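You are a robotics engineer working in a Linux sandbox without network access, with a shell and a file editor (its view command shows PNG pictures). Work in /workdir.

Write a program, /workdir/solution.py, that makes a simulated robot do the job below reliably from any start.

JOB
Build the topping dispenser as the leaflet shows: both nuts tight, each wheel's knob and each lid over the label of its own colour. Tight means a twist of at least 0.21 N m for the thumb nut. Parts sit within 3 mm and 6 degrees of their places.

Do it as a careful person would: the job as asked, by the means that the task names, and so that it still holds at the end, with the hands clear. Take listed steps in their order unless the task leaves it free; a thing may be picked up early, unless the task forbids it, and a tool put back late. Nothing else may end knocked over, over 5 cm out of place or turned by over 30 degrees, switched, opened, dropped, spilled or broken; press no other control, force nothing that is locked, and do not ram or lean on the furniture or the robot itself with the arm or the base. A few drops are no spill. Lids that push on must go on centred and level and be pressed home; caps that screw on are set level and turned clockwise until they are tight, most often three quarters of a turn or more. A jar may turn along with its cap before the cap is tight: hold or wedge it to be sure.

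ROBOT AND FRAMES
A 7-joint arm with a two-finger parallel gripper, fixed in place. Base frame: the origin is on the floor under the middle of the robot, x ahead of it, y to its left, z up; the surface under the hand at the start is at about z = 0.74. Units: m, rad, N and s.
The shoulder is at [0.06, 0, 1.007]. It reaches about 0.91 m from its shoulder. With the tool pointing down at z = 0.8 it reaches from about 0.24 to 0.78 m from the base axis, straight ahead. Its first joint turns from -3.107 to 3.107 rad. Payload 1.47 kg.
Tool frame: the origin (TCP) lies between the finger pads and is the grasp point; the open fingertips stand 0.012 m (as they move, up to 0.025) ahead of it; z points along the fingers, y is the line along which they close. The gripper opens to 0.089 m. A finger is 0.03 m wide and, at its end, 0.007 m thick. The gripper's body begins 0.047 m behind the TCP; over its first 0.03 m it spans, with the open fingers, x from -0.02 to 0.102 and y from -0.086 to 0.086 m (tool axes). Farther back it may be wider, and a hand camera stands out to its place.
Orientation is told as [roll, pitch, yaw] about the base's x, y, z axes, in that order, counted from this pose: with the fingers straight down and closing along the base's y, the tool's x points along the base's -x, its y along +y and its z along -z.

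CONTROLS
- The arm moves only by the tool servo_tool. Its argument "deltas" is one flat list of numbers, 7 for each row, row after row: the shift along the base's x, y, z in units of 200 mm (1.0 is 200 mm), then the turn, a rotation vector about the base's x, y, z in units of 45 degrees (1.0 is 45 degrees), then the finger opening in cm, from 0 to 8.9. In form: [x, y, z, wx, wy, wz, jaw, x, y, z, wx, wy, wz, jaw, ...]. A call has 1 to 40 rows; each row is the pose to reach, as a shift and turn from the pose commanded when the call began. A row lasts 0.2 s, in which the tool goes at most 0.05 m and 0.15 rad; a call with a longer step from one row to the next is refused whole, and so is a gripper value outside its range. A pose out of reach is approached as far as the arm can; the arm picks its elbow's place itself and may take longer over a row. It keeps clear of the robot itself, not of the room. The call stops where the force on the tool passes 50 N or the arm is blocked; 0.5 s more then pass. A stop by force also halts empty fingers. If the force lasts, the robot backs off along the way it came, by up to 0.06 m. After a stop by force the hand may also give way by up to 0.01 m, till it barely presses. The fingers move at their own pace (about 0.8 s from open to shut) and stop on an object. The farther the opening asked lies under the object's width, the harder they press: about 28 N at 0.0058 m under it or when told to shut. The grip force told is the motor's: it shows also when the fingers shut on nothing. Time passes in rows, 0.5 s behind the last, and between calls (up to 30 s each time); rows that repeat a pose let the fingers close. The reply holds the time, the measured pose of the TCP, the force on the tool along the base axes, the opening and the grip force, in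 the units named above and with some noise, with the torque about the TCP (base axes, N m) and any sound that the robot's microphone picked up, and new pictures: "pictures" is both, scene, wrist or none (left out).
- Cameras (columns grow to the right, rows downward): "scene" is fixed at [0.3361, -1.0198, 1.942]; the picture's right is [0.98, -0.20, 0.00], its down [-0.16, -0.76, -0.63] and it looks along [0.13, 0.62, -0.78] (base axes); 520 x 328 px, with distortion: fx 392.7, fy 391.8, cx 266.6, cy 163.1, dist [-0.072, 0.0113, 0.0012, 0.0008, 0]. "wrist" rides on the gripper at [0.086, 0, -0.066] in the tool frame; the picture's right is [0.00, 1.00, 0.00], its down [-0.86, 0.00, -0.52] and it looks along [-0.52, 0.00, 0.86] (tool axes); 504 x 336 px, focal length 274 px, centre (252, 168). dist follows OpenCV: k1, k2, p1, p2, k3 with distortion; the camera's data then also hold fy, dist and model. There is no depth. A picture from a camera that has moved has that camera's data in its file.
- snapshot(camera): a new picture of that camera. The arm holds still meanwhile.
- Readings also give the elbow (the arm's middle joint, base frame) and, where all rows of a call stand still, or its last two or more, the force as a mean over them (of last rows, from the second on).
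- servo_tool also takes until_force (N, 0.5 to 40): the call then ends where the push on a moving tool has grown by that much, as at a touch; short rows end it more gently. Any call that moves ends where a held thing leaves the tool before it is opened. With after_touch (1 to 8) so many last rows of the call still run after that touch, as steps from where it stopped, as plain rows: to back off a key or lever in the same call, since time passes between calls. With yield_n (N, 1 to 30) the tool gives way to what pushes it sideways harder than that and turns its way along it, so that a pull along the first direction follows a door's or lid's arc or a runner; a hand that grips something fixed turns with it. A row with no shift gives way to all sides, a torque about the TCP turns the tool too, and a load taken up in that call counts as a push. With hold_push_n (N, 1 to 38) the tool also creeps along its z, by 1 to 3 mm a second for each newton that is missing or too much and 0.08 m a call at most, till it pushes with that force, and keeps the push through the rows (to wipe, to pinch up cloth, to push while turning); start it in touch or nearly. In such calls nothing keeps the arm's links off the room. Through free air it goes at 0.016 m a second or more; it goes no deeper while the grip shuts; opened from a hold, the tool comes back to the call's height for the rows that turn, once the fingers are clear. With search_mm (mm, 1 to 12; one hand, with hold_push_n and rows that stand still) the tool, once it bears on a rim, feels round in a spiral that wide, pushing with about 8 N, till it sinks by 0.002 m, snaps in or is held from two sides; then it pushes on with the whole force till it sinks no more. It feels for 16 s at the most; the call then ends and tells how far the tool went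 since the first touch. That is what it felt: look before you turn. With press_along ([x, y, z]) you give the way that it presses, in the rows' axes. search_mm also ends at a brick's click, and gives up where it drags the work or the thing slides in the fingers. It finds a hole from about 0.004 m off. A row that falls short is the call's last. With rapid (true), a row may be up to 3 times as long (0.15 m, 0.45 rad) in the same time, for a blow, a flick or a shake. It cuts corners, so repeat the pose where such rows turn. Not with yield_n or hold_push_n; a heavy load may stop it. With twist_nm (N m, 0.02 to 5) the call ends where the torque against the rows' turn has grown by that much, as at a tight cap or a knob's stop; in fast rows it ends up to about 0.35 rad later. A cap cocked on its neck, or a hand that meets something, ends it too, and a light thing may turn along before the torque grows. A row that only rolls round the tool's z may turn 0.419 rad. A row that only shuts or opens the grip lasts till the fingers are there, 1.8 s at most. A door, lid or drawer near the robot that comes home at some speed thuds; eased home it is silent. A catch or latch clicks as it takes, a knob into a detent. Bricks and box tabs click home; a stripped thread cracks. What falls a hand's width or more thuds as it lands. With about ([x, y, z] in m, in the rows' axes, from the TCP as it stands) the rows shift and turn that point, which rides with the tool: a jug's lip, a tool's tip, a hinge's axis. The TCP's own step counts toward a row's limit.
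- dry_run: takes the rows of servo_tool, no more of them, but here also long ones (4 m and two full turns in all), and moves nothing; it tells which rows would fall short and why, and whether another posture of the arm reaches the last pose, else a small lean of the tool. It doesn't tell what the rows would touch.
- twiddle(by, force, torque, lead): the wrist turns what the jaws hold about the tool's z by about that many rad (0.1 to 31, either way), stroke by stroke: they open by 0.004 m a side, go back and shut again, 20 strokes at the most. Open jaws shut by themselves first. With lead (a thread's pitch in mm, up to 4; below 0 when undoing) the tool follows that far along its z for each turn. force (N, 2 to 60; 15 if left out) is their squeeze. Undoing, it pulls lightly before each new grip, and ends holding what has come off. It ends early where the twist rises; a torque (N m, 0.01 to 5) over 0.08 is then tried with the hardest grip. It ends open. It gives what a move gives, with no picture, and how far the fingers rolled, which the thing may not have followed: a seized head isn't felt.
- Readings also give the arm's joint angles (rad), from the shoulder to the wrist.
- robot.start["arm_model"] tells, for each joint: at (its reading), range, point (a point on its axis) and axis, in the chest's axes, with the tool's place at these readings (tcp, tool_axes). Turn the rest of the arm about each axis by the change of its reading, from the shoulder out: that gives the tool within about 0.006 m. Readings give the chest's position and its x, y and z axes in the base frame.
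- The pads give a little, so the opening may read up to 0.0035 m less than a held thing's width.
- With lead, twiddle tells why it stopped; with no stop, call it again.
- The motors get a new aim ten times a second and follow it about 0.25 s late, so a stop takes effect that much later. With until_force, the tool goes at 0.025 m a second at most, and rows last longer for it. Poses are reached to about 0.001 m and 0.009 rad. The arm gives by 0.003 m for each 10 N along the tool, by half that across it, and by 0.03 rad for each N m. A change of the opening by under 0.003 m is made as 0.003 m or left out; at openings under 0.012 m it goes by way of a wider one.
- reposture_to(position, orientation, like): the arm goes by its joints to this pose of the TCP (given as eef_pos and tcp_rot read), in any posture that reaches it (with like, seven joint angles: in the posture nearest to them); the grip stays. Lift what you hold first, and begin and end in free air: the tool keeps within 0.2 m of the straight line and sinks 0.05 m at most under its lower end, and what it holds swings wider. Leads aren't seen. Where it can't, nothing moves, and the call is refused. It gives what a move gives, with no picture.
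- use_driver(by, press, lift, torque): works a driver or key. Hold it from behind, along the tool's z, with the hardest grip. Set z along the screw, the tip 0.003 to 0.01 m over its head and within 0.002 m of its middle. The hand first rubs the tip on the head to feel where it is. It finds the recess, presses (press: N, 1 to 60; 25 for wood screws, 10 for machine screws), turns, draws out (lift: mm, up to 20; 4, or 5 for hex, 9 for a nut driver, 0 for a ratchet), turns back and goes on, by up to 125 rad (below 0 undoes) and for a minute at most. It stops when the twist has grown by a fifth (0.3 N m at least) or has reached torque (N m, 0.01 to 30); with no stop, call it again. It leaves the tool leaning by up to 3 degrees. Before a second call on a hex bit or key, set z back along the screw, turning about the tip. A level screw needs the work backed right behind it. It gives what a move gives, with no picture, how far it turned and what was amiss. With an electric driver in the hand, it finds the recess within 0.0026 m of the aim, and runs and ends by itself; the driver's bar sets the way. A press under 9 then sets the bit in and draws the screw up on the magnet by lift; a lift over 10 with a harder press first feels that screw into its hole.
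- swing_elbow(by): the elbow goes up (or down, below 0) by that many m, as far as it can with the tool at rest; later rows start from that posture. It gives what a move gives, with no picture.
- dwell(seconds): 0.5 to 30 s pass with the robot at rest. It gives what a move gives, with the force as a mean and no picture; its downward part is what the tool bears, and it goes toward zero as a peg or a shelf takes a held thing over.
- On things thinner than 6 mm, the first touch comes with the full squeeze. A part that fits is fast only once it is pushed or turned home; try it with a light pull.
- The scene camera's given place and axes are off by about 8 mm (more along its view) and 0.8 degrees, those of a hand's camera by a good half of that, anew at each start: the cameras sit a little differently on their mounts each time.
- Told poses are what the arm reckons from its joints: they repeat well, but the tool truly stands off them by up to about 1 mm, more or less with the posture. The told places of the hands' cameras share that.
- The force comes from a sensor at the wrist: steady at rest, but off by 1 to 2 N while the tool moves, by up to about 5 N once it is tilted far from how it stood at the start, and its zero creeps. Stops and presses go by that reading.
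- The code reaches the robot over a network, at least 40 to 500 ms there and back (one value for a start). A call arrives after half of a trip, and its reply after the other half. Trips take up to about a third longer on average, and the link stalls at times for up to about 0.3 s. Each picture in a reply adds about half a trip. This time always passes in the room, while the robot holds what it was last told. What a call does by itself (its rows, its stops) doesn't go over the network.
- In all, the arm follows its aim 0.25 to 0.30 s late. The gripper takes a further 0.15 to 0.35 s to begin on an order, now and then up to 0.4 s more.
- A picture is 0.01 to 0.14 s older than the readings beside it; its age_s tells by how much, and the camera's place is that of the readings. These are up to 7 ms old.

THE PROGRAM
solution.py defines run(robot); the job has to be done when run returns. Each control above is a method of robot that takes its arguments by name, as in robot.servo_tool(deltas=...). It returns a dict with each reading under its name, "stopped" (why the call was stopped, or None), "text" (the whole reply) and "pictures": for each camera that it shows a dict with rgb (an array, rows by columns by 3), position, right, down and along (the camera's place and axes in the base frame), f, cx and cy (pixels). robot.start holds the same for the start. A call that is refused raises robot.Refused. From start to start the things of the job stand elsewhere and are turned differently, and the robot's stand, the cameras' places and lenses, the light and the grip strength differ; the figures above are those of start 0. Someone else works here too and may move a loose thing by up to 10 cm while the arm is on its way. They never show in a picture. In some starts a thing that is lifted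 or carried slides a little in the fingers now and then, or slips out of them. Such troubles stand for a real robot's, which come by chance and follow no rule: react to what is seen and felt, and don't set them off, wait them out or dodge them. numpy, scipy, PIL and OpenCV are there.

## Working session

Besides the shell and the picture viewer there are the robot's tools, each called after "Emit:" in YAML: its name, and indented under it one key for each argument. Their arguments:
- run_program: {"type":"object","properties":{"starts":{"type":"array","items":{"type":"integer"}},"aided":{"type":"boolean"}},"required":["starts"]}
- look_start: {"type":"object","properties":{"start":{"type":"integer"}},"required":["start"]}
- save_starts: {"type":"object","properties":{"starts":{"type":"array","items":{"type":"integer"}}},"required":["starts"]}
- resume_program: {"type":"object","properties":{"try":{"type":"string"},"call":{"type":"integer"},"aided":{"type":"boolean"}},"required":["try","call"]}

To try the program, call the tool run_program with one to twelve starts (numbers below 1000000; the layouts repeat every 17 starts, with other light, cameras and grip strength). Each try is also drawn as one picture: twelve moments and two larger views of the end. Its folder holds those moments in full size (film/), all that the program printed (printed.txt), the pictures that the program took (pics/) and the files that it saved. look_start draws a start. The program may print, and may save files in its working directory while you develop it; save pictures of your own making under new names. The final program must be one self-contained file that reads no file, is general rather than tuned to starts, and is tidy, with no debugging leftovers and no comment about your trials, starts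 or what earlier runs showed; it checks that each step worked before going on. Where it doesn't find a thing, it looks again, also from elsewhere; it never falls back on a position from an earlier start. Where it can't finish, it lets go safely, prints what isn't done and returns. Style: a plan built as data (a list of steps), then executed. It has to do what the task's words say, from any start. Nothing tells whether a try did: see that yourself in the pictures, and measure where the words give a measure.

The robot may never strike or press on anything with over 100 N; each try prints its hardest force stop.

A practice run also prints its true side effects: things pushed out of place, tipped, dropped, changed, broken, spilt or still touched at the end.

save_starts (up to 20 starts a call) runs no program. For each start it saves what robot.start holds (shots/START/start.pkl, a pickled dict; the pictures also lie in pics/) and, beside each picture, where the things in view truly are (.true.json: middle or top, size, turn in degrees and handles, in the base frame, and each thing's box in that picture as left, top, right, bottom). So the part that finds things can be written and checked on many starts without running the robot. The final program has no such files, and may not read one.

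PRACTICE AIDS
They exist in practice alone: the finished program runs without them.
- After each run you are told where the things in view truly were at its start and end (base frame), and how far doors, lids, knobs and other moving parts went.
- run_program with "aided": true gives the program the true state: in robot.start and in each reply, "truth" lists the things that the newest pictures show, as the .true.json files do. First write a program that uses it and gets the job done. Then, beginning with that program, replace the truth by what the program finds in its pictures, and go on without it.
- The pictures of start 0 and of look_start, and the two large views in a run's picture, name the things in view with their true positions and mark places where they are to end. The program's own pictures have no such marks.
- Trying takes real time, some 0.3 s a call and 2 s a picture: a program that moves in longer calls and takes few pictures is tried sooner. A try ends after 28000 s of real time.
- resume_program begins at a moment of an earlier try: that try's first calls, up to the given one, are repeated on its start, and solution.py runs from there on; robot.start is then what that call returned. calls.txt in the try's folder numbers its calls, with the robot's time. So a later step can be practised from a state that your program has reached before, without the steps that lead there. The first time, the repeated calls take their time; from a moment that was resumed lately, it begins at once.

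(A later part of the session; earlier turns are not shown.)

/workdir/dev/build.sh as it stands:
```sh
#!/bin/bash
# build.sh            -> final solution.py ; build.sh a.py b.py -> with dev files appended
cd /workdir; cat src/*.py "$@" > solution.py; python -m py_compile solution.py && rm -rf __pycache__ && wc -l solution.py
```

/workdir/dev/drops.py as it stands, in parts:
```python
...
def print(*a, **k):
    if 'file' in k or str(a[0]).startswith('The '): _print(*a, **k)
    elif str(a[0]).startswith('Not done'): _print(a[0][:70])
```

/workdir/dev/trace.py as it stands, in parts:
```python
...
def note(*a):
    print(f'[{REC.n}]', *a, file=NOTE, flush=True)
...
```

Emit:
run_program:
  starts: [400,401,402,403,404,405,406,407,408,409,410,411]

```text
start 400: the program ran to its end; ended at 1363 s after 440 calls; force stops 0; side effects: none; picture: runs/026_start400/film.png
truly, at the start (base frame, m): dispenser stand middle [0.571, 0.134, 0.801], turned -79.0 degrees; crumb tray middle [0.572, -0.19, 0.748], turned -90.0 degrees; tray grate middle [0.729, -0.185, 0.749], turned 135.0 degrees; bridge plate middle [0.386, 0.224, 0.756], turned -78.0 degrees; chute middle [0.365, 0.46, 0.77], turned 24.0 degrees; purple paddle wheel middle [0.429, -0.22, 0.757], turned -80.0 degrees; hopper middle [0.661, 0.609, 0.789], turned 97.0 degrees; purple hopper lid middle [0.701, 0.436, 0.752], turned -113.0 degrees; chute middle [0.469, 0.365, 0.77], turned -154.0 degrees; orange paddle wheel middle [0.475, -0.345, 0.757], turned 152.0 degrees; hopper middle [0.469, 0.47, 0.789], turned 10.0 degrees; orange hopper lid middle [0.495, 0.561, 0.752], turned -95.0 degrees; chute middle [0.39, 0.562, 0.77], turned -35.0 degrees; green paddle wheel middle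 [0.441, -0.056, 0.757], turned 2.0 degrees; hopper middle [0.564, 0.407, 0.789], turned -16.0 degrees; green hopper lid middle [0.706, 0.338, 0.752], turned -162.0 degrees
truly, at the end (base frame, m): dispenser stand middle [0.571, 0.134, 0.801], turned -79.0 degrees; crumb tray middle [0.579, 0.135, 0.762], turned -79.0 degrees; tray grate middle [0.579, 0.135, 0.767], turned 101.0 degrees; bridge plate middle [0.58, 0.135, 0.844], turned -79.0 degrees; chute middle [0.58, 0.135, 0.856], turned -79.0 degrees; purple paddle wheel middle [0.555, 0.212, 0.872], turned -79.0 degrees; hopper middle [0.596, 0.057, 0.927], turned 102.0 degrees; purple hopper lid middle [0.566, 0.213, 0.981], turned -79.0 degrees; chute middle [0.596, 0.056, 0.856], turned 101.0 degrees; orange paddle wheel middle [0.57, 0.133, 0.872], turned -79.0 degrees; hopper middle [0.565, 0.213, 0.927], turned -79.0 degrees; orange hopper lid middle [0.58, 0.134, 0.981], turned -79.0 degrees; chute middle [0.565, 0.214, 0.856], turned -79.0 degrees; green paddle wheel middle [0.586, 0.054, 0.872], turned -79.0 degrees; hopper middle [0.58, 0.134, 0.927], turned -79.0 degrees; green hopper lid middle [0.596, 0.056, 0.981], turned -78.0 degrees
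The dispenser is built.

start 401: the program ran to its end; ended at 1588 s after 523 calls; force stops 0; side effects: none; picture: runs/026_start401/film.png
truly, at the start (base frame, m): dispenser stand middle [0.501, -0.221, 0.801], turned -132.0 degrees; crumb tray middle [0.326, -0.501, 0.748], turned -126.0 degrees; tray grate middle [0.407, -0.558, 0.749], turned 53.0 degrees; bridge plate middle [0.358, -0.154, 0.755], turned -146.0 degrees; chute middle [0.881, -0.02, 0.77], turned 0.0 degrees; purple paddle wheel middle [0.252, -0.41, 0.757], turned -157.0 degrees; hopper middle [0.81, 0.067, 0.789], turned -88.0 degrees; purple hopper lid middle [0.661, -0.279, 0.752], turned 68.0 degrees; chute middle [0.508, 0.061, 0.77], turned -8.0 degrees; orange paddle wheel middle [0.174, -0.341, 0.757], turned 127.0 degrees; hopper middle [0.83, -0.167, 0.789], turned 14.0 degrees; orange hopper lid middle [0.699, 0.184, 0.752], turned 163.0 degrees; chute middle [0.584, 0.004, 0.77], turned -117.0 degrees; green paddle wheel middle [0.542, -0.421, 0.757], turned 45.0 degrees; hopper middle [0.753, -0.059, 0.789], turned 6.0 degrees; green hopper lid middle [0.628, 0.115, 0.752], turned -117.0 degrees
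truly, at the end (base frame, m): dispenser stand middle [0.501, -0.221, 0.801], turned -132.0 degrees; crumb tray middle [0.507, -0.226, 0.762], turned -132.0 degrees; tray grate middle [0.507, -0.226, 0.767], turned 48.0 degrees; bridge plate middle [0.506, -0.226, 0.844], turned -132.0 degrees; chute middle [0.453, -0.285, 0.856], turned 48.0 degrees; purple paddle wheel middle [0.555, -0.161, 0.872], turned -132.0 degrees; hopper middle [0.507, -0.226, 0.927], turned -132.0 degrees; purple hopper lid middle [0.561, -0.166, 0.981], turned 48.0 degrees; chute middle [0.507, -0.226, 0.856], turned -132.0 degrees; orange paddle wheel middle [0.5, -0.22, 0.872], turned -132.0 degrees; hopper middle [0.454, -0.285, 0.927], turned 48.0 degrees; orange hopper lid middle [0.507, -0.226, 0.981], turned 48.0 degrees; chute middle [0.561, -0.167, 0.856], turned -132.0 degrees; green paddle wheel middle [0.448, -0.279, 0.872], turned -132.0 degrees; hopper middle [0.561, -0.166, 0.927], turned 48.0 degrees; green hopper lid middle [0.454, -0.285, 0.981], turned -132.0 degrees
mount the grate: the grate could not be reached: the hand met something
The dispenser is built.

start 402: the program ran to its end; ended at 1251 s after 397 calls; force stops 0; side effects: none; picture: runs/026_start402/film.png
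truly, at the start (base frame, m): dispenser stand middle [0.555, -0.061, 0.801], turned -100.0 degrees; crumb tray middle [0.438, -0.396, 0.748], turned -103.0 degrees; tray grate middle [0.525, -0.426, 0.749], turned -100.0 degrees; bridge plate middle [0.406, -0.081, 0.756], turned -98.0 degrees; chute middle [0.47, 0.283, 0.77], turned 63.0 degrees; purple paddle wheel middle [0.336, -0.342, 0.757], turned -155.0 degrees; hopper middle [0.835, 0.201, 0.789], turned -101.0 degrees; purple hopper lid middle [0.6, 0.24, 0.752], turned 139.0 degrees; chute middle [0.682, 0.319, 0.77], turned 52.0 degrees; orange paddle wheel middle [0.635, -0.336, 0.757], turned -27.0 degrees; hopper middle [0.773, 0.105, 0.789], turned 144.0 degrees; orange hopper lid middle [0.864, 0.291, 0.752], turned 98.0 degrees; chute middle [0.421, 0.139, 0.77], turned 65.0 degrees; green paddle wheel middle [0.306, -0.538, 0.757], turned 138.0 degrees; hopper middle [0.67, -0.213, 0.789], turned -48.0 degrees; green hopper lid middle [0.511, 0.365, 0.752], turned 161.0 degrees
truly, at the end (base frame, m): dispenser stand middle [0.555, -0.061, 0.801], turned -100.0 degrees; crumb tray middle [0.563, -0.063, 0.762], turned -100.0 degrees; tray grate middle [0.563, -0.063, 0.767], turned -100.0 degrees; bridge plate middle [0.563, -0.063, 0.844], turned -100.0 degrees; chute middle [0.563, -0.063, 0.856], turned 80.0 degrees; purple paddle wheel middle [0.568, 0.018, 0.872], turned -100.0 degrees; hopper middle [0.549, -0.142, 0.927], turned -100.0 degrees; purple hopper lid middle [0.577, 0.016, 0.981], turned 79.0 degrees; chute middle [0.549, -0.142, 0.856], turned 80.0 degrees; orange paddle wheel middle [0.554, -0.062, 0.872], turned -100.0 degrees; hopper middle [0.563, -0.063, 0.927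], turned -100.0 degrees; orange hopper lid middle [0.564, -0.063, 0.981], turned 80.0 degrees; chute middle [0.577, 0.016, 0.856], turned 80.0 degrees; green paddle wheel middle [0.54, -0.141, 0.872], turned -100.0 degrees; hopper middle [0.577, 0.016, 0.927], turned 79.0 degrees; green hopper lid middle [0.55, -0.142, 0.981], turned 80.0 degrees
The dispenser is built.

start 403: the program ran to its end; ended at 1285 s after 421 calls; force stops 0; side effects: none; picture: runs/026_start403/film.png
truly, at the start (base frame, m): dispenser stand middle [0.388, 0.289, 0.801], turned -80.0 degrees; crumb tray middle [0.454, -0.025, 0.748], turned -90.0 degrees; tray grate middle [0.648, 0.036, 0.749], turned 97.0 degrees; bridge plate middle [0.256, 0.323, 0.756], turned -78.0 degrees; chute middle [0.237, 0.604, 0.77], turned 2.0 degrees; purple paddle wheel middle [0.343, -0.042, 0.757], turned -84.0 degrees; hopper middle [0.405, 0.736, 0.789], turned 105.0 degrees; purple hopper lid middle [0.329, 0.507, 0.752], turned -78.0 degrees; chute middle [0.172, 0.525, 0.77], turned -90.0 degrees; orange paddle wheel middle [0.355, -0.19, 0.757], turned 158.0 degrees; hopper middle [0.449, 0.648, 0.789], turned -79.0 degrees; orange hopper lid middle [0.192, 0.692, 0.752], turned -107.0 degrees; chute middle [0.579, 0.397, 0.77], turned -54.0 degrees; green paddle wheel middle [0.293, 0.025, 0.757], turned -108.0 degrees; hopper middle [0.452, 0.552, 0.789], turned -73.0 degrees; green hopper lid middle [0.334, 0.627, 0.752], turned -91.0 degrees
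truly, at the end (base frame, m): dispenser stand middle [0.388, 0.289, 0.801], turned -80.0 degrees; crumb tray middle [0.396, 0.29, 0.762], turned -81.0 degrees; bridge plate middle [0.396, 0.29, 0.844], turned -81.0 degrees; chute middle [0.396, 0.29, 0.856], turned -81.0 degrees; purple paddle wheel middle [0.375, 0.367, 0.872], turned -81.0 degrees; hopper middle [0.41, 0.212, 0.927], turned -80.0 degrees; purple hopper lid middle [0.383, 0.37, 0.981], turned -80.0 degrees; orange paddle wheel middle [0.388, 0.288, 0.872], turned -81.0 degrees; hopper middle [0.396, 0.29, 0.927], turned -81.0 degrees; orange hopper lid middle [0.397, 0.291, 0.981], turned -81.0 degrees; chute middle [0.383, 0.369, 0.856], turned -81.0 degrees; green paddle wheel middle [0.401, 0.209, 0.872], turned -80.0 degrees; hopper middle [0.383, 0.369, 0.927], turned -80.0 degrees; green hopper lid middle [0.41, 0.212, 0.981], turned -80.0 degrees; thumb nut middle [0.371, 0.436, 0.856], turned -98.0 degrees; bridge rest middle [0.257, 0.323, 0.746], turned -78.0 degrees
The dispenser is built.

start 404: the program ran to its end; ended at 1175 s after 383 calls; force stops 0; side effects: none; picture: runs/026_start404/film.png
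truly, at the start (base frame, m): dispenser stand middle [0.343, -0.383, 0.801], turned -143.0 degrees; crumb tray middle [0.024, -0.592, 0.748], turned -142.0 degrees; tray grate middle [0.117, -0.632, 0.749], turned -146.0 degrees; bridge plate middle [0.249, -0.28, 0.756], turned -143.0 degrees; chute middle [0.759, -0.431, 0.77], turned -49.0 degrees; purple paddle wheel middle [0.042, -0.483, 0.757], turned 123.0 degrees; hopper middle [0.579, -0.027, 0.789], turned -131.0 degrees; purple hopper lid middle [0.379, -0.55, 0.752], turned 72.0 degrees; chute middle [0.5, -0.097, 0.77], turned 153.0 degrees; orange paddle wheel middle [-0.118, -0.559, 0.757], turned 157.0 degrees; hopper middle [0.645, -0.356, 0.789], turned 23.0 degrees; orange hopper lid middle [0.662, -0.158, 0.752], turned -51.0 degrees; chute middle [0.421, -0.14, 0.77], turned -135.0 degrees; green paddle wheel middle [0.027, -0.394, 0.757], turned 45.0 degrees; hopper middle [0.69, -0.258, 0.789], turned 128.0 degrees; green hopper lid middle [0.544, -0.24, 0.752], turned -9.0 degrees
truly, at the end (base frame, m): dispenser stand middle [0.343, -0.383, 0.801], turned -143.0 degrees; crumb tray middle [0.348, -0.389, 0.762], turned -143.0 degrees; tray grate middle [0.348, -0.389, 0.767], turned -143.0 degrees; bridge plate middle [0.347, -0.39, 0.844], turned -143.0 degrees; chute middle [0.284, -0.438, 0.856], turned -143.0 degrees; purple paddle wheel middle [0.406, -0.335, 0.872], turned -143.0 degrees; hopper middle [0.347, -0.39, 0.927], turned -143.0 degrees; purple hopper lid middle [0.411, -0.342, 0.981], turned 36.0 degrees; chute middle [0.347, -0.39, 0.856], turned -143.0 degrees; orange paddle wheel middle [0.341, -0.383, 0.872], turned -143.0 degrees; hopper middle [0.284, -0.438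, 0.927], turned 37.0 degrees; orange hopper lid middle [0.348, -0.39, 0.981], turned -143.0 degrees; chute middle [0.411, -0.342, 0.856], turned -143.0 degrees; green paddle wheel middle [0.278, -0.43, 0.872], turned -143.0 degrees; hopper middle [0.411, -0.342, 0.927], turned 36.0 degrees; green hopper lid middle [0.284, -0.438, 0.981], turned 37.0 degrees
The dispenser is built.

start 405: the program ran to its end; ended at 1346 s after 440 calls; force stops 0; side effects: none; picture: runs/026_start405/film.png
truly, at the start (base frame, m): dispenser stand middle [0.579, -0.049, 0.801], turned -101.0 degrees; crumb tray middle [0.516, -0.386, 0.748], turned -106.0 degrees; tray grate middle [0.695, -0.426, 0.749], turned -11.0 degrees; bridge plate middle [0.456, -0.022, 0.756], turned -100.0 degrees; chute middle [0.524, 0.41, 0.77], turned 144.0 degrees; purple paddle wheel middle [0.415, -0.34, 0.757], turned 86.0 degrees; hopper middle [0.868, 0.314, 0.789], turned -82.0 degrees; purple hopper lid middle [0.732, -0.047, 0.752], turned 2.0 degrees; chute middle [0.659, 0.204, 0.77], turned -145.0 degrees; orange paddle wheel middle [0.373, -0.447, 0.757], turned -126.0 degrees; hopper middle [0.729, 0.293, 0.789], turned 132.0 degrees; orange hopper lid middle [0.63, 0.342, 0.752], turned -4.0 degrees; chute middle [0.558, 0.242, 0.77], turned -87.0 degrees; green paddle wheel middle [0.43, -0.27, 0.757], turned -97.0 degrees; hopper middle [0.748, 0.111, 0.789], turned 174.0 degrees; green hopper lid middle [0.834, 0.196, 0.752], turned 103.0 degrees
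truly, at the end (base frame, m): dispenser stand middle [0.579, -0.049, 0.801], turned -101.0 degrees; crumb tray middle [0.586, -0.051, 0.762], turned -101.0 degrees; tray grate middle [0.587, -0.051, 0.767], turned 79.0 degrees; bridge plate middle [0.586, -0.05, 0.844], turned -101.0 degrees; chute middle [0.602, 0.028, 0.856], turned 79.0 degrees; purple paddle wheel middle [0.594, 0.031, 0.872], turned -101.0 degrees; hopper middle [0.571, -0.129, 0.927], turned -100.0 degrees; purple hopper lid middle [0.603, 0.029, 0.981], turned 79.0 degrees; chute middle [0.571, -0.129, 0.856], turned -101.0 degrees; orange paddle wheel middle [0.577, -0.049, 0.872], turned -101.0 degrees; hopper middle [0.587, -0.05, 0.927], turned 79.0 degrees; orange hopper lid middle [0.587, -0.051, 0.981], turned -101.0 degrees; chute middle [0.587, -0.05, 0.856], turned -101.0 degrees; green paddle wheel middle [0.562, -0.127, 0.872], turned -101.0 degrees; hopper middle [0.603, 0.029, 0.927], turned -101.0 degrees; green hopper lid middle [0.572, -0.128, 0.981], turned 80.0 degrees
mount the grate: the grate was not between the fingers
The dispenser is built.

start 406: the program ran to its end; ended at 1142 s after 367 calls; force stops 0; side effects: none; picture: runs/026_start406/film.png
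truly, at the start (base frame, m): dispenser stand middle [0.476, 0.024, 0.801], turned -100.0 degrees; crumb tray middle [0.382, -0.278, 0.748], turned -103.0 degrees; tray grate middle [0.474, -0.321, 0.749], turned -92.0 degrees; bridge plate middle [0.348, 0.078, 0.756], turned -102.0 degrees; chute middle [0.439, 0.509, 0.77], turned 48.0 degrees; purple paddle wheel middle [0.303, -0.199, 0.757], turned -25.0 degrees; hopper middle [0.711, 0.413, 0.789], turned 14.0 degrees; purple hopper lid middle [0.625, 0.314, 0.752], turned -38.0 degrees; chute middle [0.582, 0.226, 0.77], turned 3.0 degrees; orange paddle wheel middle [0.311, -0.462, 0.757], turned -58.0 degrees; hopper middle [0.714, 0.208, 0.789], turned -159.0 degrees; orange hopper lid middle [0.601, 0.446, 0.752], turned 172.0 degrees; chute middle [0.36, 0.306, 0.77], turned 49.0 degrees; green paddle wheel middle [0.258, -0.324, 0.757], turned 84.0 degrees; hopper middle [0.66, 0.014, 0.789], turned -22.0 degrees; green hopper lid middle [0.476, 0.336, 0.752], turned -163.0 degrees
truly, at the end (base frame, m): dispenser stand middle [0.476, 0.024, 0.801], turned -100.0 degrees; crumb tray middle [0.484, 0.023, 0.762], turned -100.0 degrees; tray grate middle [0.484, 0.022, 0.767], turned -100.0 degrees; bridge plate middle [0.485, 0.023, 0.844], turned -100.0 degrees; chute middle [0.485, 0.023, 0.856], turned 80.0 degrees; hopper middle [0.471, -0.056, 0.927], turned 80.0 degrees; purple hopper lid middle [0.499, 0.101, 0.981], turned -100.0 degrees; chute middle [0.471, -0.056, 0.856], turned -100.0 degrees; orange paddle wheel middle [0.476, 0.025, 0.872], turned -100.0 degrees; hopper middle [0.499, 0.101, 0.927], turned -100.0 degrees; orange hopper lid middle [0.486, 0.023, 0.981], turned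 80.0 degrees; green paddle wheel middle [0.462, -0.054, 0.872], turned -100.0 degrees; hopper middle [0.485, 0.023, 0.927], turned 80.0 degrees; green hopper lid middle [0.471, -0.056, 0.981], turned 80.0 degrees; thumb nut middle [0.458, -0.123, 0.856], turned -87.0 degrees; bridge rest middle [0.348, 0.078, 0.746], turned -102.0 degrees
The dispenser is built.

start 407: the program ran to its end; ended at 1234 s after 371 calls; force stops 0; side effects: none; picture: runs/026_start407/film.png
truly, at the start (base frame, m): dispenser stand middle [0.588, 0.048, 0.801], turned -96.0 degrees; crumb tray middle [0.604, -0.324, 0.748], turned -70.0 degrees; tray grate middle [0.737, -0.311, 0.749], turned -79.0 degrees; bridge plate middle [0.425, 0.008, 0.756], turned -83.0 degrees; chute middle [0.431, 0.489, 0.77], turned -150.0 degrees; purple paddle wheel middle [0.428, -0.272, 0.757], turned -50.0 degrees; hopper middle [0.632, 0.426, 0.789], turned -89.0 degrees; purple hopper lid middle [0.591, 0.297, 0.752], turned -84.0 degrees; chute middle [0.417, 0.376, 0.77], turned 147.0 degrees; orange paddle wheel middle [0.463, -0.355, 0.757], turned -88.0 degrees; hopper middle [0.691, 0.33, 0.789], turned 44.0 degrees; orange hopper lid middle [0.526, 0.491, 0.752], turned 146.0 degrees; chute middle [0.418, 0.282, 0.77], turned -100.0 degrees; green paddle wheel middle [0.446, -0.459, 0.757], turned 154.0 degrees; hopper middle [0.856, 0.333, 0.789], turned 113.0 degrees; green hopper lid middle [0.515, 0.387, 0.752], turned -88.0 degrees
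truly, at the end (base frame, m): dispenser stand middle [0.585, 0.048, 0.801], turned -96.0 degrees; crumb tray middle [0.593, 0.047, 0.762], turned -96.0 degrees; tray grate middle [0.594, 0.046, 0.767], turned -96.0 degrees; bridge plate middle [0.594, 0.047, 0.844], turned -96.0 degrees; chute middle [0.585, -0.032, 0.856], turned 84.0 degrees; purple paddle wheel middle [0.594, 0.127, 0.872], turned -96.0 degrees; hopper middle [0.586, -0.032, 0.927], turned -96.0 degrees; purple hopper lid middle [0.602, 0.126, 0.981], turned -96.0 degrees; chute middle [0.602, 0.126, 0.856], turned 84.0 degrees; orange paddle wheel middle [0.585, 0.047, 0.872], turned -96.0 degrees; hopper middle [0.594, 0.047, 0.927], turned 84.0 degrees; orange hopper lid middle [0.594, 0.047, 0.981], turned 84.0 degrees; chute middle [0.594, 0.047, 0.856], turned -96.0 degrees; green paddle wheel middle [0.577, -0.032, 0.872], turned -96.0 degrees; hopper middle [0.602, 0.126, 0.927], turned 84.0 degrees; green hopper lid middle [0.586, -0.033, 0.981], turned -96.0 degrees
The dispenser is built.

start 408: the program ran to its end; ended at 1358 s after 407 calls; force stops 0; side effects: none; picture: runs/026_start408/film.png
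truly, at the start (base frame, m): dispenser stand middle [0.502, -0.001, 0.801], turned -80.0 degrees; crumb tray middle [0.544, -0.352, 0.748], turned -80.0 degrees; tray grate middle [0.654, -0.372, 0.749], turned -63.0 degrees; bridge plate middle [0.387, -0.041, 0.756], turned -79.0 degrees; chute middle [0.308, 0.403, 0.77], turned -67.0 degrees; purple paddle wheel middle [0.553, -0.56, 0.757], turned 179.0 degrees; hopper middle [0.521, 0.353, 0.789], turned 9.0 degrees; purple hopper lid middle [0.639, 0.061, 0.752], turned -55.0 degrees; chute middle [0.616, 0.294, 0.77], turned 116.0 degrees; orange paddle wheel middle [0.44, -0.467, 0.757], turned -76.0 degrees; hopper middle [0.344, 0.203, 0.789], turned -2.0 degrees; orange hopper lid middle [0.718, 0.437, 0.752], turned -143.0 degrees; chute middle [0.326, 0.293, 0.77], turned 4.0 degrees; green paddle wheel middle [0.438, -0.32, 0.757], turned -27.0 degrees; hopper middle [0.489, 0.229, 0.789], turned -86.0 degrees; green hopper lid middle [0.415, 0.345, 0.752], turned -79.0 degrees
truly, at the end (base frame, m): dispenser stand middle [0.502, -0.001, 0.801], turned -80.0 degrees; crumb tray middle [0.51, 0.0, 0.762], turned -80.0 degrees; tray grate middle [0.51, 0.0, 0.767], turned -80.0 degrees; bridge plate middle [0.509, 0.001, 0.844], turned -80.0 degrees; chute middle [0.51, 0.0, 0.856], turned -80.0 degrees; purple paddle wheel middle [0.487, 0.078, 0.872], turned -80.0 degrees; hopper middle [0.495, 0.079, 0.927], turned -80.0 degrees; purple hopper lid middle [0.496, 0.079, 0.981], turned -80.0 degrees; chute middle [0.495, 0.079, 0.856], turned 100.0 degrees; orange paddle wheel middle [0.501, -0.001, 0.872], turned -80.0 degrees; hopper middle [0.525, -0.079, 0.927], turned -80.0 degrees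; orange hopper lid middle [0.511, 0.001, 0.981], turned 100.0 degrees; chute middle [0.524, -0.078, 0.856], turned -80.0 degrees; green paddle wheel middle [0.516, -0.081, 0.872], turned -80.0 degrees; hopper middle [0.51, 0.001, 0.927], turned -80.0 degrees; green hopper lid middle [0.525, -0.079, 0.981], turned -80.0 degrees
The dispenser is built.

start 409: the program ran to its end; ended at 1262 s after 426 calls; force stops 0; side effects: none; picture: runs/026_start409/film.png
truly, at the start (base frame, m): dispenser stand middle [0.502, -0.023, 0.801], turned -86.0 degrees; crumb tray middle [0.488, -0.381, 0.748], turned -83.0 degrees; tray grate middle [0.751, -0.398, 0.749], turned 76.0 degrees; bridge plate middle [0.384, -0.046, 0.756], turned -85.0 degrees; chute middle [0.737, 0.346, 0.77], turned -58.0 degrees; purple paddle wheel middle [0.383, -0.387, 0.757], turned -92.0 degrees; hopper middle [0.645, 0.211, 0.789], turned 138.0 degrees; purple hopper lid middle [0.65, 0.046, 0.752], turned -121.0 degrees; chute middle [0.485, 0.396, 0.77], turned -169.0 degrees; orange paddle wheel middle [0.391, -0.496, 0.757], turned 45.0 degrees; hopper middle [0.558, 0.296, 0.789], turned -81.0 degrees; orange hopper lid middle [0.343, 0.386, 0.752], turned -146.0 degrees; chute middle [0.363, 0.18, 0.77], turned -107.0 degrees; green paddle wheel middle [0.367, -0.277, 0.757], turned 161.0 degrees; hopper middle [0.53, 0.208, 0.789], turned 162.0 degrees; green hopper lid middle [0.34, 0.298, 0.752], turned -85.0 degrees
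truly, at the end (base frame, m): dispenser stand middle [0.498, -0.023, 0.801], turned -86.0 degrees; crumb tray middle [0.506, -0.023, 0.762], turned -86.0 degrees; tray grate middle [0.506, -0.024, 0.767], turned 94.0 degrees; bridge plate middle [0.507, -0.023, 0.844], turned -86.0 degrees; chute middle [0.513, -0.102, 0.856], turned -86.0 degrees; hopper middle [0.501, 0.057, 0.927], turned 94.0 degrees; purple hopper lid middle [0.501, 0.057, 0.981], turned 94.0 degrees; chute middle [0.501, 0.057, 0.856], turned 94.0 degrees; orange paddle wheel middle [0.498, -0.022, 0.872], turned -86.0 degrees; hopper middle [0.507, -0.022, 0.927], turned -86.0 degrees; orange hopper lid middle [0.508, -0.021, 0.981], turned 94.0 degrees; chute middle [0.507, -0.022, 0.856], turned -86.0 degrees; green paddle wheel middle [0.504, -0.102, 0.872], turned -86.0 degrees; hopper middle [0.513, -0.102, 0.927], turned 94.0 degrees; green hopper lid middle [0.512, -0.102, 0.981], turned -86.0 degrees; thumb nut middle [0.517, -0.17, 0.856], turned -160.0 degrees
The dispenser is built.

start 410: the program ran to its end; ended at 1168 s after 375 calls; force stops 0; side effects: none; picture: runs/026_start410/film.png
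truly, at the start (base frame, m): dispenser stand middle [0.592, -0.021, 0.801], turned -78.0 degrees; crumb tray middle [0.621, -0.402, 0.748], turned -78.0 degrees; tray grate middle [0.748, -0.346, 0.749], turned 110.0 degrees; bridge plate middle [0.442, -0.083, 0.756], turned -84.0 degrees; chute middle [0.501, 0.201, 0.77], turned -55.0 degrees; purple paddle wheel middle [0.514, -0.382, 0.757], turned -58.0 degrees; hopper middle [0.733, 0.317, 0.789], turned 175.0 degrees; purple hopper lid middle [0.421, 0.15, 0.752], turned 1.0 degrees; chute middle [0.621, 0.374, 0.77], turned -168.0 degrees; orange paddle wheel middle [0.491, -0.486, 0.757], turned 29.0 degrees; hopper middle [0.379, 0.291, 0.789], turned 5.0 degrees; orange hopper lid middle [0.706, 0.42, 0.752], turned -10.0 degrees; chute middle [0.702, 0.159, 0.77], turned -167.0 degrees; green paddle wheel middle [0.5, -0.298, 0.757], turned -92.0 degrees; hopper middle [0.605, 0.231, 0.789], turned -150.0 degrees; green hopper lid middle [0.464, 0.387, 0.752], turned -79.0 degrees
truly, at the end (base frame, m): dispenser stand middle [0.592, -0.021, 0.801], turned -78.0 degrees; crumb tray middle [0.6, -0.019, 0.762], turned -78.0 degrees; tray grate middle [0.6, -0.019, 0.767], turned 102.0 degrees; bridge plate middle [0.6, -0.019, 0.844], turned -78.0 degrees; chute middle [0.617, -0.097, 0.856], turned -78.0 degrees; purple paddle wheel middle [0.575, 0.058, 0.872], turned -78.0 degrees; hopper middle [0.618, -0.098, 0.927], turned 102.0 degrees; purple hopper lid middle [0.585, 0.06, 0.981], turned -78.0 degrees; chute middle [0.584, 0.059, 0.856], turned 102.0 degrees; orange paddle wheel middle [0.593, -0.021, 0.872], turned -78.0 degrees; hopper middle [0.601, -0.019, 0.927], turned -77.0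 degrees; orange hopper lid middle [0.601, -0.019, 0.981], turned -77.0 degrees; chute middle [0.601, -0.019, 0.856], turned 102.0 degrees; green paddle wheel middle [0.608, -0.099, 0.872], turned -78.0 degrees; hopper middle [0.584, 0.06, 0.927], turned -78.0 degrees; green hopper lid middle [0.618, -0.097, 0.981], turned -78.0 degrees
The dispenser is built.

start 411: the program ran to its end; ended at 1655 s after 522 calls; force stops 0; side effects: none; picture: runs/026_start411/film.png
truly, at the start (base frame, m): dispenser stand middle [0.571, 0.013, 0.801], turned -93.0 degrees; crumb tray middle [0.512, -0.297, 0.748], turned -91.0 degrees; tray grate middle [0.608, -0.338, 0.749], turned -92.0 degrees; bridge plate middle [0.425, 0.089, 0.756], turned -96.0 degrees; chute middle [0.427, 0.413, 0.77], turned -119.0 degrees; purple paddle wheel middle [0.411, -0.251, 0.757], turned 49.0 degrees; hopper middle [0.725, 0.191, 0.789], turned -166.0 degrees; purple hopper lid middle [0.536, 0.253, 0.752], turned 178.0 degrees; chute middle [0.554, 0.341, 0.77], turned -102.0 degrees; orange paddle wheel middle [0.404, -0.493, 0.757], turned 111.0 degrees; hopper middle [0.703, 0.34, 0.789], turned 135.0 degrees; orange hopper lid middle [0.561, 0.429, 0.752], turned 69.0 degrees; chute middle [0.437, 0.311, 0.77], turned 152.0 degrees; green paddle wheel middle [0.725, -0.344, 0.757], turned 82.0 degrees; hopper middle [0.72, -0.081, 0.789], turned -54.0 degrees; green hopper lid middle [0.836, 0.319, 0.752], turned -147.0 degrees
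truly, at the end (base frame, m): dispenser stand middle [0.57, 0.013, 0.801], turned -93.0 degrees; crumb tray middle [0.578, 0.012, 0.762], turned -93.0 degrees; tray grate middle [0.578, 0.012, 0.767], turned -93.0 degrees; bridge plate middle [0.579, 0.012, 0.844], turned -94.0 degrees; chute middle [0.574, -0.068, 0.856], turned -93.0 degrees; purple paddle wheel middle [0.574, 0.093, 0.872], turned -94.0 degrees; hopper middle [0.584, 0.092, 0.927], turned -94.0 degrees; purple hopper lid middle [0.585, 0.092, 0.981], turned 86.0 degrees; chute middle [0.579, 0.012, 0.856], turned -93.0 degrees; orange paddle wheel middle [0.569, 0.013, 0.872], turned -93.0 degrees; hopper middle [0.574, -0.068, 0.927], turned 87.0 degrees; orange hopper lid middle [0.58, 0.012, 0.981], turned 86.0 degrees; chute middle [0.584, 0.092, 0.856], turned 86.0 degrees; green paddle wheel middle [0.566, -0.067, 0.872], turned -93.0 degrees; hopper middle [0.579, 0.012, 0.927], turned -94.0 degrees; green hopper lid middle [0.575, -0.069, 0.981], turned -93.0 degrees
mount the left thumb nut: the thumb nut was not between the fingers
mount the right paddle wheel: a move ended early: stopped in row 9: the force on the tool changed by as much as was asked; the commanded pose now lies on the row's line, as far along as the tool got
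mount the right paddle wheel: the part slipped out of the fingers
The dispenser is built.
```

```bash
cd /workdir; grep -h REST runs/026_*/note.txt | sed 's/array//' | cut -c1-110; python - <<'E'
import re,glob,numpy as np
for f in sorted(glob.glob('runs/026_*/note.txt')+glob.glob('runs/023_*/note.txt')):
    m=''
    for l in open(f):
        if 'MOUNT' in l: m=l.strip()
        if ' disp ' in l:
            v=np.array(re.findall(r'\[([^\]]*)\]',l)[1].split(),float)
            if np.linalg.norm(v)>1.7: print(f[5:17],m,'|',l.strip())
E
grep -B7 -A3 -m1 "TROUBLE a move" runs/026_start411/note.txt | cut -c1-170
```

```text
[143] REST [([0.385, 0.223, 0.756])] ['(385.0,223.0,739.0) yaw 102.1 tilt 0.0']
[150] REST [([ 0.357, -0.154,  0.756])] ['(396.7,-130.1,740.3) yaw 47.7 tilt 0.0']
[102] REST [([ 0.406, -0.082,  0.756])] ['(405.8,-81.0,740.1) yaw 82.5 tilt 0.0']
[130] REST [([0.256, 0.323, 0.756])] ['(257.3,322.7,740.2) yaw 102.0 tilt 0.0']
[104] REST [([ 0.249, -0.28 ,  0.756])] ['(248.5,-280.2,740.2) yaw 37.3 tilt 0.0']
[149] REST [([ 0.455, -0.021,  0.756])] ['(455.5,-21.4,740.5) yaw 79.8 tilt 0.0']
[101] REST [([0.347, 0.079, 0.756])] ['(348.1,77.4,740.5) yaw 77.9 tilt 0.0']
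[116] REST [([0.425, 0.008, 0.756])] ['(425.1,8.4,740.1) yaw 97.4 tilt 0.0']
[122] REST [([ 0.386, -0.041,  0.756])] ['(362.1,-26.1,740.3) yaw 100.5 tilt 0.0']
[137] REST [([ 0.384, -0.045,  0.757])] ['(384.2,-45.1,741.2) yaw 94.7 tilt 0.0']
[104] REST [([ 0.443, -0.083,  0.756])] ['(442.9,-83.0,740.7) yaw 95.9 tilt 0.0']
[114] REST [([0.424, 0.089, 0.756])] ['(428.2,54.1,740.4) yaw 83.0 tilt 0.0']
023_start307 [191] MOUNT thumb nut 148 t 634.0 | [199]   disp [-0.  -2.1  0. ] [-0.  0.  0.] 0.67
023_start315 [119] MOUNT thumb nut 148 t 463.5 | [127]   disp [-0.3  1.7  0. ] [ 0.  0. -0.] 0.73
023_start318 [234] MOUNT thumb nut -148 t 708.7 | [242]   disp [-0.8  2.1 -0. ] [0. 0. 0.] 0.73
023_start318 [323] MOUNT paddle wheel -80 t 1216.8 | [338]   disp [ 0.4  1.7 -0. ] [-0.  0.  0.] 0.65
023_start318 [420] MOUNT hopper -80 t 1477.2 | [428]   disp [ 0.1  2.1 -0. ] [ 0.  0. -0.] 0.69
023_start320 [195] MOUNT thumb nut 148 t 603.8 | [328]   disp [ 1.1 -2.7 -0. ] [-0.  -0.  -0.1] 0.61
023_start320 [328] MOUNT chute -80 t 1074.0 | [336]   disp [-0.9  1.5 -0. ] [ 0.  -0.  -0.2] 0.62
026_start407 [47] MOUNT crumb tray 0 t 99.5 | [65]   disp [ 1.  -2.3 -0. ] [-0.  -0.   0.3] 0.73
026_start409 [47] MOUNT crumb tray 0 t 89.3 | [65]   disp [ 0.  -3.1 -0. ] [-0. -0. -0.] 0.87
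[284]   grip paddle wheel [ 0.9  0.2 -0.8] [ 0.4 -0.   0.1] True
[285]   feel short 2.0 [-0.1  0.8 -2. ] [-0.2 -0.   0. ] contact_force: [0.9, 0.4, 0.8] | stopped in row 10: the force on the tool changed by as much as was asked; the co
[287]   lowered (579.3,-307.5,740.4) yaw -160.1 tilt 0.0
[287]  pick paddle wheel (579.3,-307.5,740.4) yaw -160.1 tilt 0.0 cost 0.0 w 0.026000000000000002 polar [-0.491  0.574  0.769  0.732  0.     0.   ]
[290]   fit paddle wheel [0.3 0.1 0. ] [ 0. -0. -0.] 0.68 | in stand (319.0,28.9,-0.0) yaw -66.5 tilt 0.0
[291]   feel short -0.3 [-0.6 -0.4  0.3] [ 0.1 -0.1  0.1] contact_force: [0.9, 0.3, 0.3]
[293]   picked 0.0269 [0.063, 0.635, -0.651, 1.765, 0.478, 0.904, 0.426]
[295] TROUBLE a move ended early: stopped in row 9: the force on the tool changed by as much as was asked; the commanded pose now lies on the row's line, as far along as 
[295]  RECOVER paddle wheel (479.4,-63.1,938.1) yaw -3.6 tilt 0.2 0.0269
[297]   grip paddle wheel [11.5 -0.4  6.3] [ -0.1 -38.9  -0.6] True
[300]   grip paddle wheel [ 0.8  0.  -1. ] [-0.2 -0.8 -0.2] True
```

```bash
cd /workdir && for s in 407 409; do sed -n '/MOUNT crumb/,/MOUNT grate/p' runs/026_start$s/note.txt | cut -c1-200; done; grep -h "INSERTED crumb" -B2 runs/026_*/note.txt | grep "feel\|push" | cut -c1-120
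```

```text
[47] MOUNT crumb tray 0 t 99.5
[47]  pick crumb tray (603.8,-324.6,740.1) yaw 110.0 tilt 0.0 cost 0.0 w 0.058 polar [-0.538  0.633  0.769  0.684  0.    -0.   ]
[51]   fit crumb tray [ 0.1 -0.2 -0. ] [-0.   0.   0.1] 0.75 | in stand (368.7,57.1,-0.0) yaw -153.5 tilt 0.0
[52]   feel short 0.5 [ 0.5  0.7 -0.5] [-0.   0.1  0.2] contact_force: [-0.1, 0.4, -0.6]
[54]   picked 0.0579 [-0.716, 0.735, 0.237, 1.456, -0.19, 0.977, 0.792]
[57]   grip crumb tray [0.  0.1 0.2] [-0.  -0.2 -0.2] True
[57]   disp [-0.1  0.  -0. ] [0. 0. 0.] 0.9
[59]   feel short 7.1 [-0.2 -0.3 -7.1] [-0.   0.1  0.1] contact_force: [-0.3, 0.7, -0.8] | stopped in row 5: the force on the tool changed by as much as was asked; the commanded pose now lies on the r
[60]   !! servo_tool 173.0 [0.5935, 0.0471, 0.7817] contact_force: [-0.3, 0.7, 8.2] | mean force: [0.21, -0.31, 5.97] | the tool went since the first touch: [-0.0029, -0.0007, -0.0016]
[60]   push (8,) {'search_mm': 3.0} [1.  2.7 4.4] [ 0.1  0.6 -3.2] contact_force: [-0.3, 0.7, 8.2] | mean force: [0.21, -0.31, 5.97] | the tool went since the first touch: [-0.0029, -0.0007, -0.0016]
[60]   INSERTED crumb tray -1.3
[61]   !! servo_tool 175.2 [0.5934, 0.0466, 0.7817] contact_force: [0.2, 0.6, 0.0] | mean force: [0.25, 0.54, -0.09] | out of reach, approached as far as the arm can: row 1 (row 1: the arm can't take 
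[65]   disp [ 1.  -2.3 -0. ] [-0.  -0.   0.3] 0.73
[65]   CONFIRMED crumb tray [-0.6 -0.   0.1] [   0.1   -0.1 -179.2]
[65] MOUNT grate 0 t 180.1
[47] MOUNT crumb tray 0 t 89.3
[47]  pick crumb tray (488.9,-380.8,741.2) yaw 97.4 tilt 0.0 cost 0.0 w 0.058 polar [-0.726  0.574  0.77   0.716 -0.    -0.   ]
[51]   fit crumb tray [-0.5 -0.3 -0. ] [-0.  0.  0.] 0.81 | in stand (357.0,-39.3,0.0) yaw -176.9 tilt 0.0
[52]   feel short 0.1 [-0.9  0.3 -0.1] [ 0. -0. -0.] contact_force: [-0.4, 0.5, -0.3]
[54]   picked 0.058 [-0.801, 0.524, 0.087, 1.787, -0.059, 0.833, 0.754]
[57]   grip crumb tray [ 0.  -0.1 -0.3] [ 0.  -0.1  0.1] True
[57]   disp [0.5 0.1 0. ] [ 0. -0.  0.] 0.86
[59]   feel short 7.8 [-0.1 -0.1 -7.8] [ 0.1 -0.2 -0. ] contact_force: [-0.3, 0.2, -1.0] | stopped in row 5: the force on the tool changed by as much as was asked; the commanded pose now lies on the r
[60]   !! servo_tool 160.8 [0.507, -0.0235, 0.7823] contact_force: [-9.5, 3.4, 8.5] | mean force: [-0.74, -0.71, 6.27] | the tool went since the first touch: [-0.0037, -0.0016, -0.0015]
[60]   push (8,) {'search_mm': 3.0} [1.2 3.  5.1] [-0.1  0.1  1. ] contact_force: [-9.5, 3.4, 8.5] | mean force: [-0.74, -0.71, 6.27] | the tool went since the first touch: [-0.0037, -0.0016, -0.0015]
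[60]   INSERTED crumb tray -1.3
[65]   disp [ 0.  -3.1 -0. ] [-0. -0. -0.] 0.87
[65]   CONFIRMED crumb tray [ 0.3  0.3 -0.1] [  0.3  -1.  179.8]
[65] MOUNT grate 0 t 166.1
[97]   feel short 4.2 [-0.8 -0.6 -4.2] [ 0.1 -0.1  0.1] contact_force: [-0.2, 0.6, 0.1] | stopped in row 5: the force on
[63]   feel short 4.2 [-0.1 -0.4 -4.2] [ 0.2 -0.1 -0. ] contact_force: [0.1, 0.4, -0.4] | stopped in row 5: the force on
[59]   feel short 4.1 [-0.2 -1.  -4.1] [ 0.  -0.1  0.1] contact_force: [-0.8, -0.1, 0.3] | stopped in row 5: the force o
[86]   push (8,) {'search_mm': 3.0} [-1.2  0.7  3.5] [-0.  -0.1  0.1] contact_force: [0.4, -0.1, -0.4] | mean force: [-1
[61]   feel short 4.2 [-0.5 -0.4 -4.2] [ 0.1 -0.2  0.1] contact_force: [-0.1, 0.0, -0.3] | stopped in row 5: the force o
[59]   feel short 3.9 [ 0.1 -0.5 -3.9] [-0.1 -0.   0.1] contact_force: [0.3, -0.3, -0.1] | stopped in row 5: the force o
[57]   push (8,) {'search_mm': 3.0} [-1.5  0.2  3.2] [ 0.3  0.5 -0. ] contact_force: [5.8, -3.4, 5.2] | mean force: [-0.
[60]   push (8,) {'search_mm': 3.0} [1.  2.7 4.4] [ 0.1  0.6 -3.2] contact_force: [-0.3, 0.7, 8.2] | mean force: [0.21, 
[79]   feel short 4.3 [ 0.5 -0.6 -4.3] [ 0.2 -0.  -0.1] contact_force: [0.1, 0.1, -0.2] | stopped in row 5: the force on
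[60]   push (8,) {'search_mm': 3.0} [1.2 3.  5.1] [-0.1  0.1  1. ] contact_force: [-9.5, 3.4, 8.5] | mean force: [-0.74,
[61]   feel short 4.0 [ 0.5 -0.  -3.9] [ 0.1 -0.   0.1] contact_force: [-0.2, -0.2, 0.3] | stopped in row 5: the force o
[70]   feel short 4.3 [ 0.  -0.5 -4.3] [ 0.  -0.1  0.1] contact_force: [0.3, 0.1, 1.2] | stopped in row 5: the force on 
```

```bash
cd /workdir && dev/build.sh && cp -r src /tmp/src_026; awk 'length>130' solution.py; grep -n -i "truth\|open(\|pickle\|debug\|todo\|start [0-9]\|trial\b\|layout" solution.py; grep -n "print(" solution.py; head -30 solution.py; python - <<'E'
import ast,collections,re
s=open('solution.py').read(); t=ast.parse(s)
names=[n.name for n in ast.walk(t) if isinstance(n,(ast.FunctionDef,ast.ClassDef))]+[n.id for n in ast.walk(t) if isinstance(n,ast.Name) and isinstance(n.ctx,ast.Store)]
print('unused:',{n for n in names if len(re.findall(r'\b'+n+r'\b',s))<2})
E
```

```text
2140 solution.py
2053:                print(f"Not sure that {seat} is still in its place.")
2130:            print(f"{title}: {trouble}")
2132:            print(f"{title}: unforeseen {error!r}")
2140:    print(f"Not done: {'; '.join(title for title, *_ in left)}." if left else "The dispenser is built.")
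"""Builds the topping dispenser as its leaflet shows.

The hand camera finds the stand and the parts: models of their edges are fitted to its pictures. For each seat a planner
chooses a grasp and a route; a part that cannot be mounted as it lies is first set down elsewhere. Each part is measured
before it is taken, again in the fingers, and once more in its seat. A step that goes wrong is tried again after a new
look round. The steps themselves are listed in PLAN, at the end of this file.
"""

import itertools
from contextlib import suppress
from dataclasses import dataclass, field
from functools import cached_property, lru_cache

import cv2
import numpy as np
from scipy import ndimage
from scipy.spatial.transform import Rotation

MM = 0.001
DEG = np.pi / 180
AHEAD, LEFT, UP = np.eye(3)
FINGERS_DOWN = np.diag([-1.0, 1.0, -1.0])


# ---------------------------------------------------------------- frames

def turn(vector):
    return cv2.Rodrigues(np.asarray(vector, float))[0]


unused: {'run', '__str__'}
```

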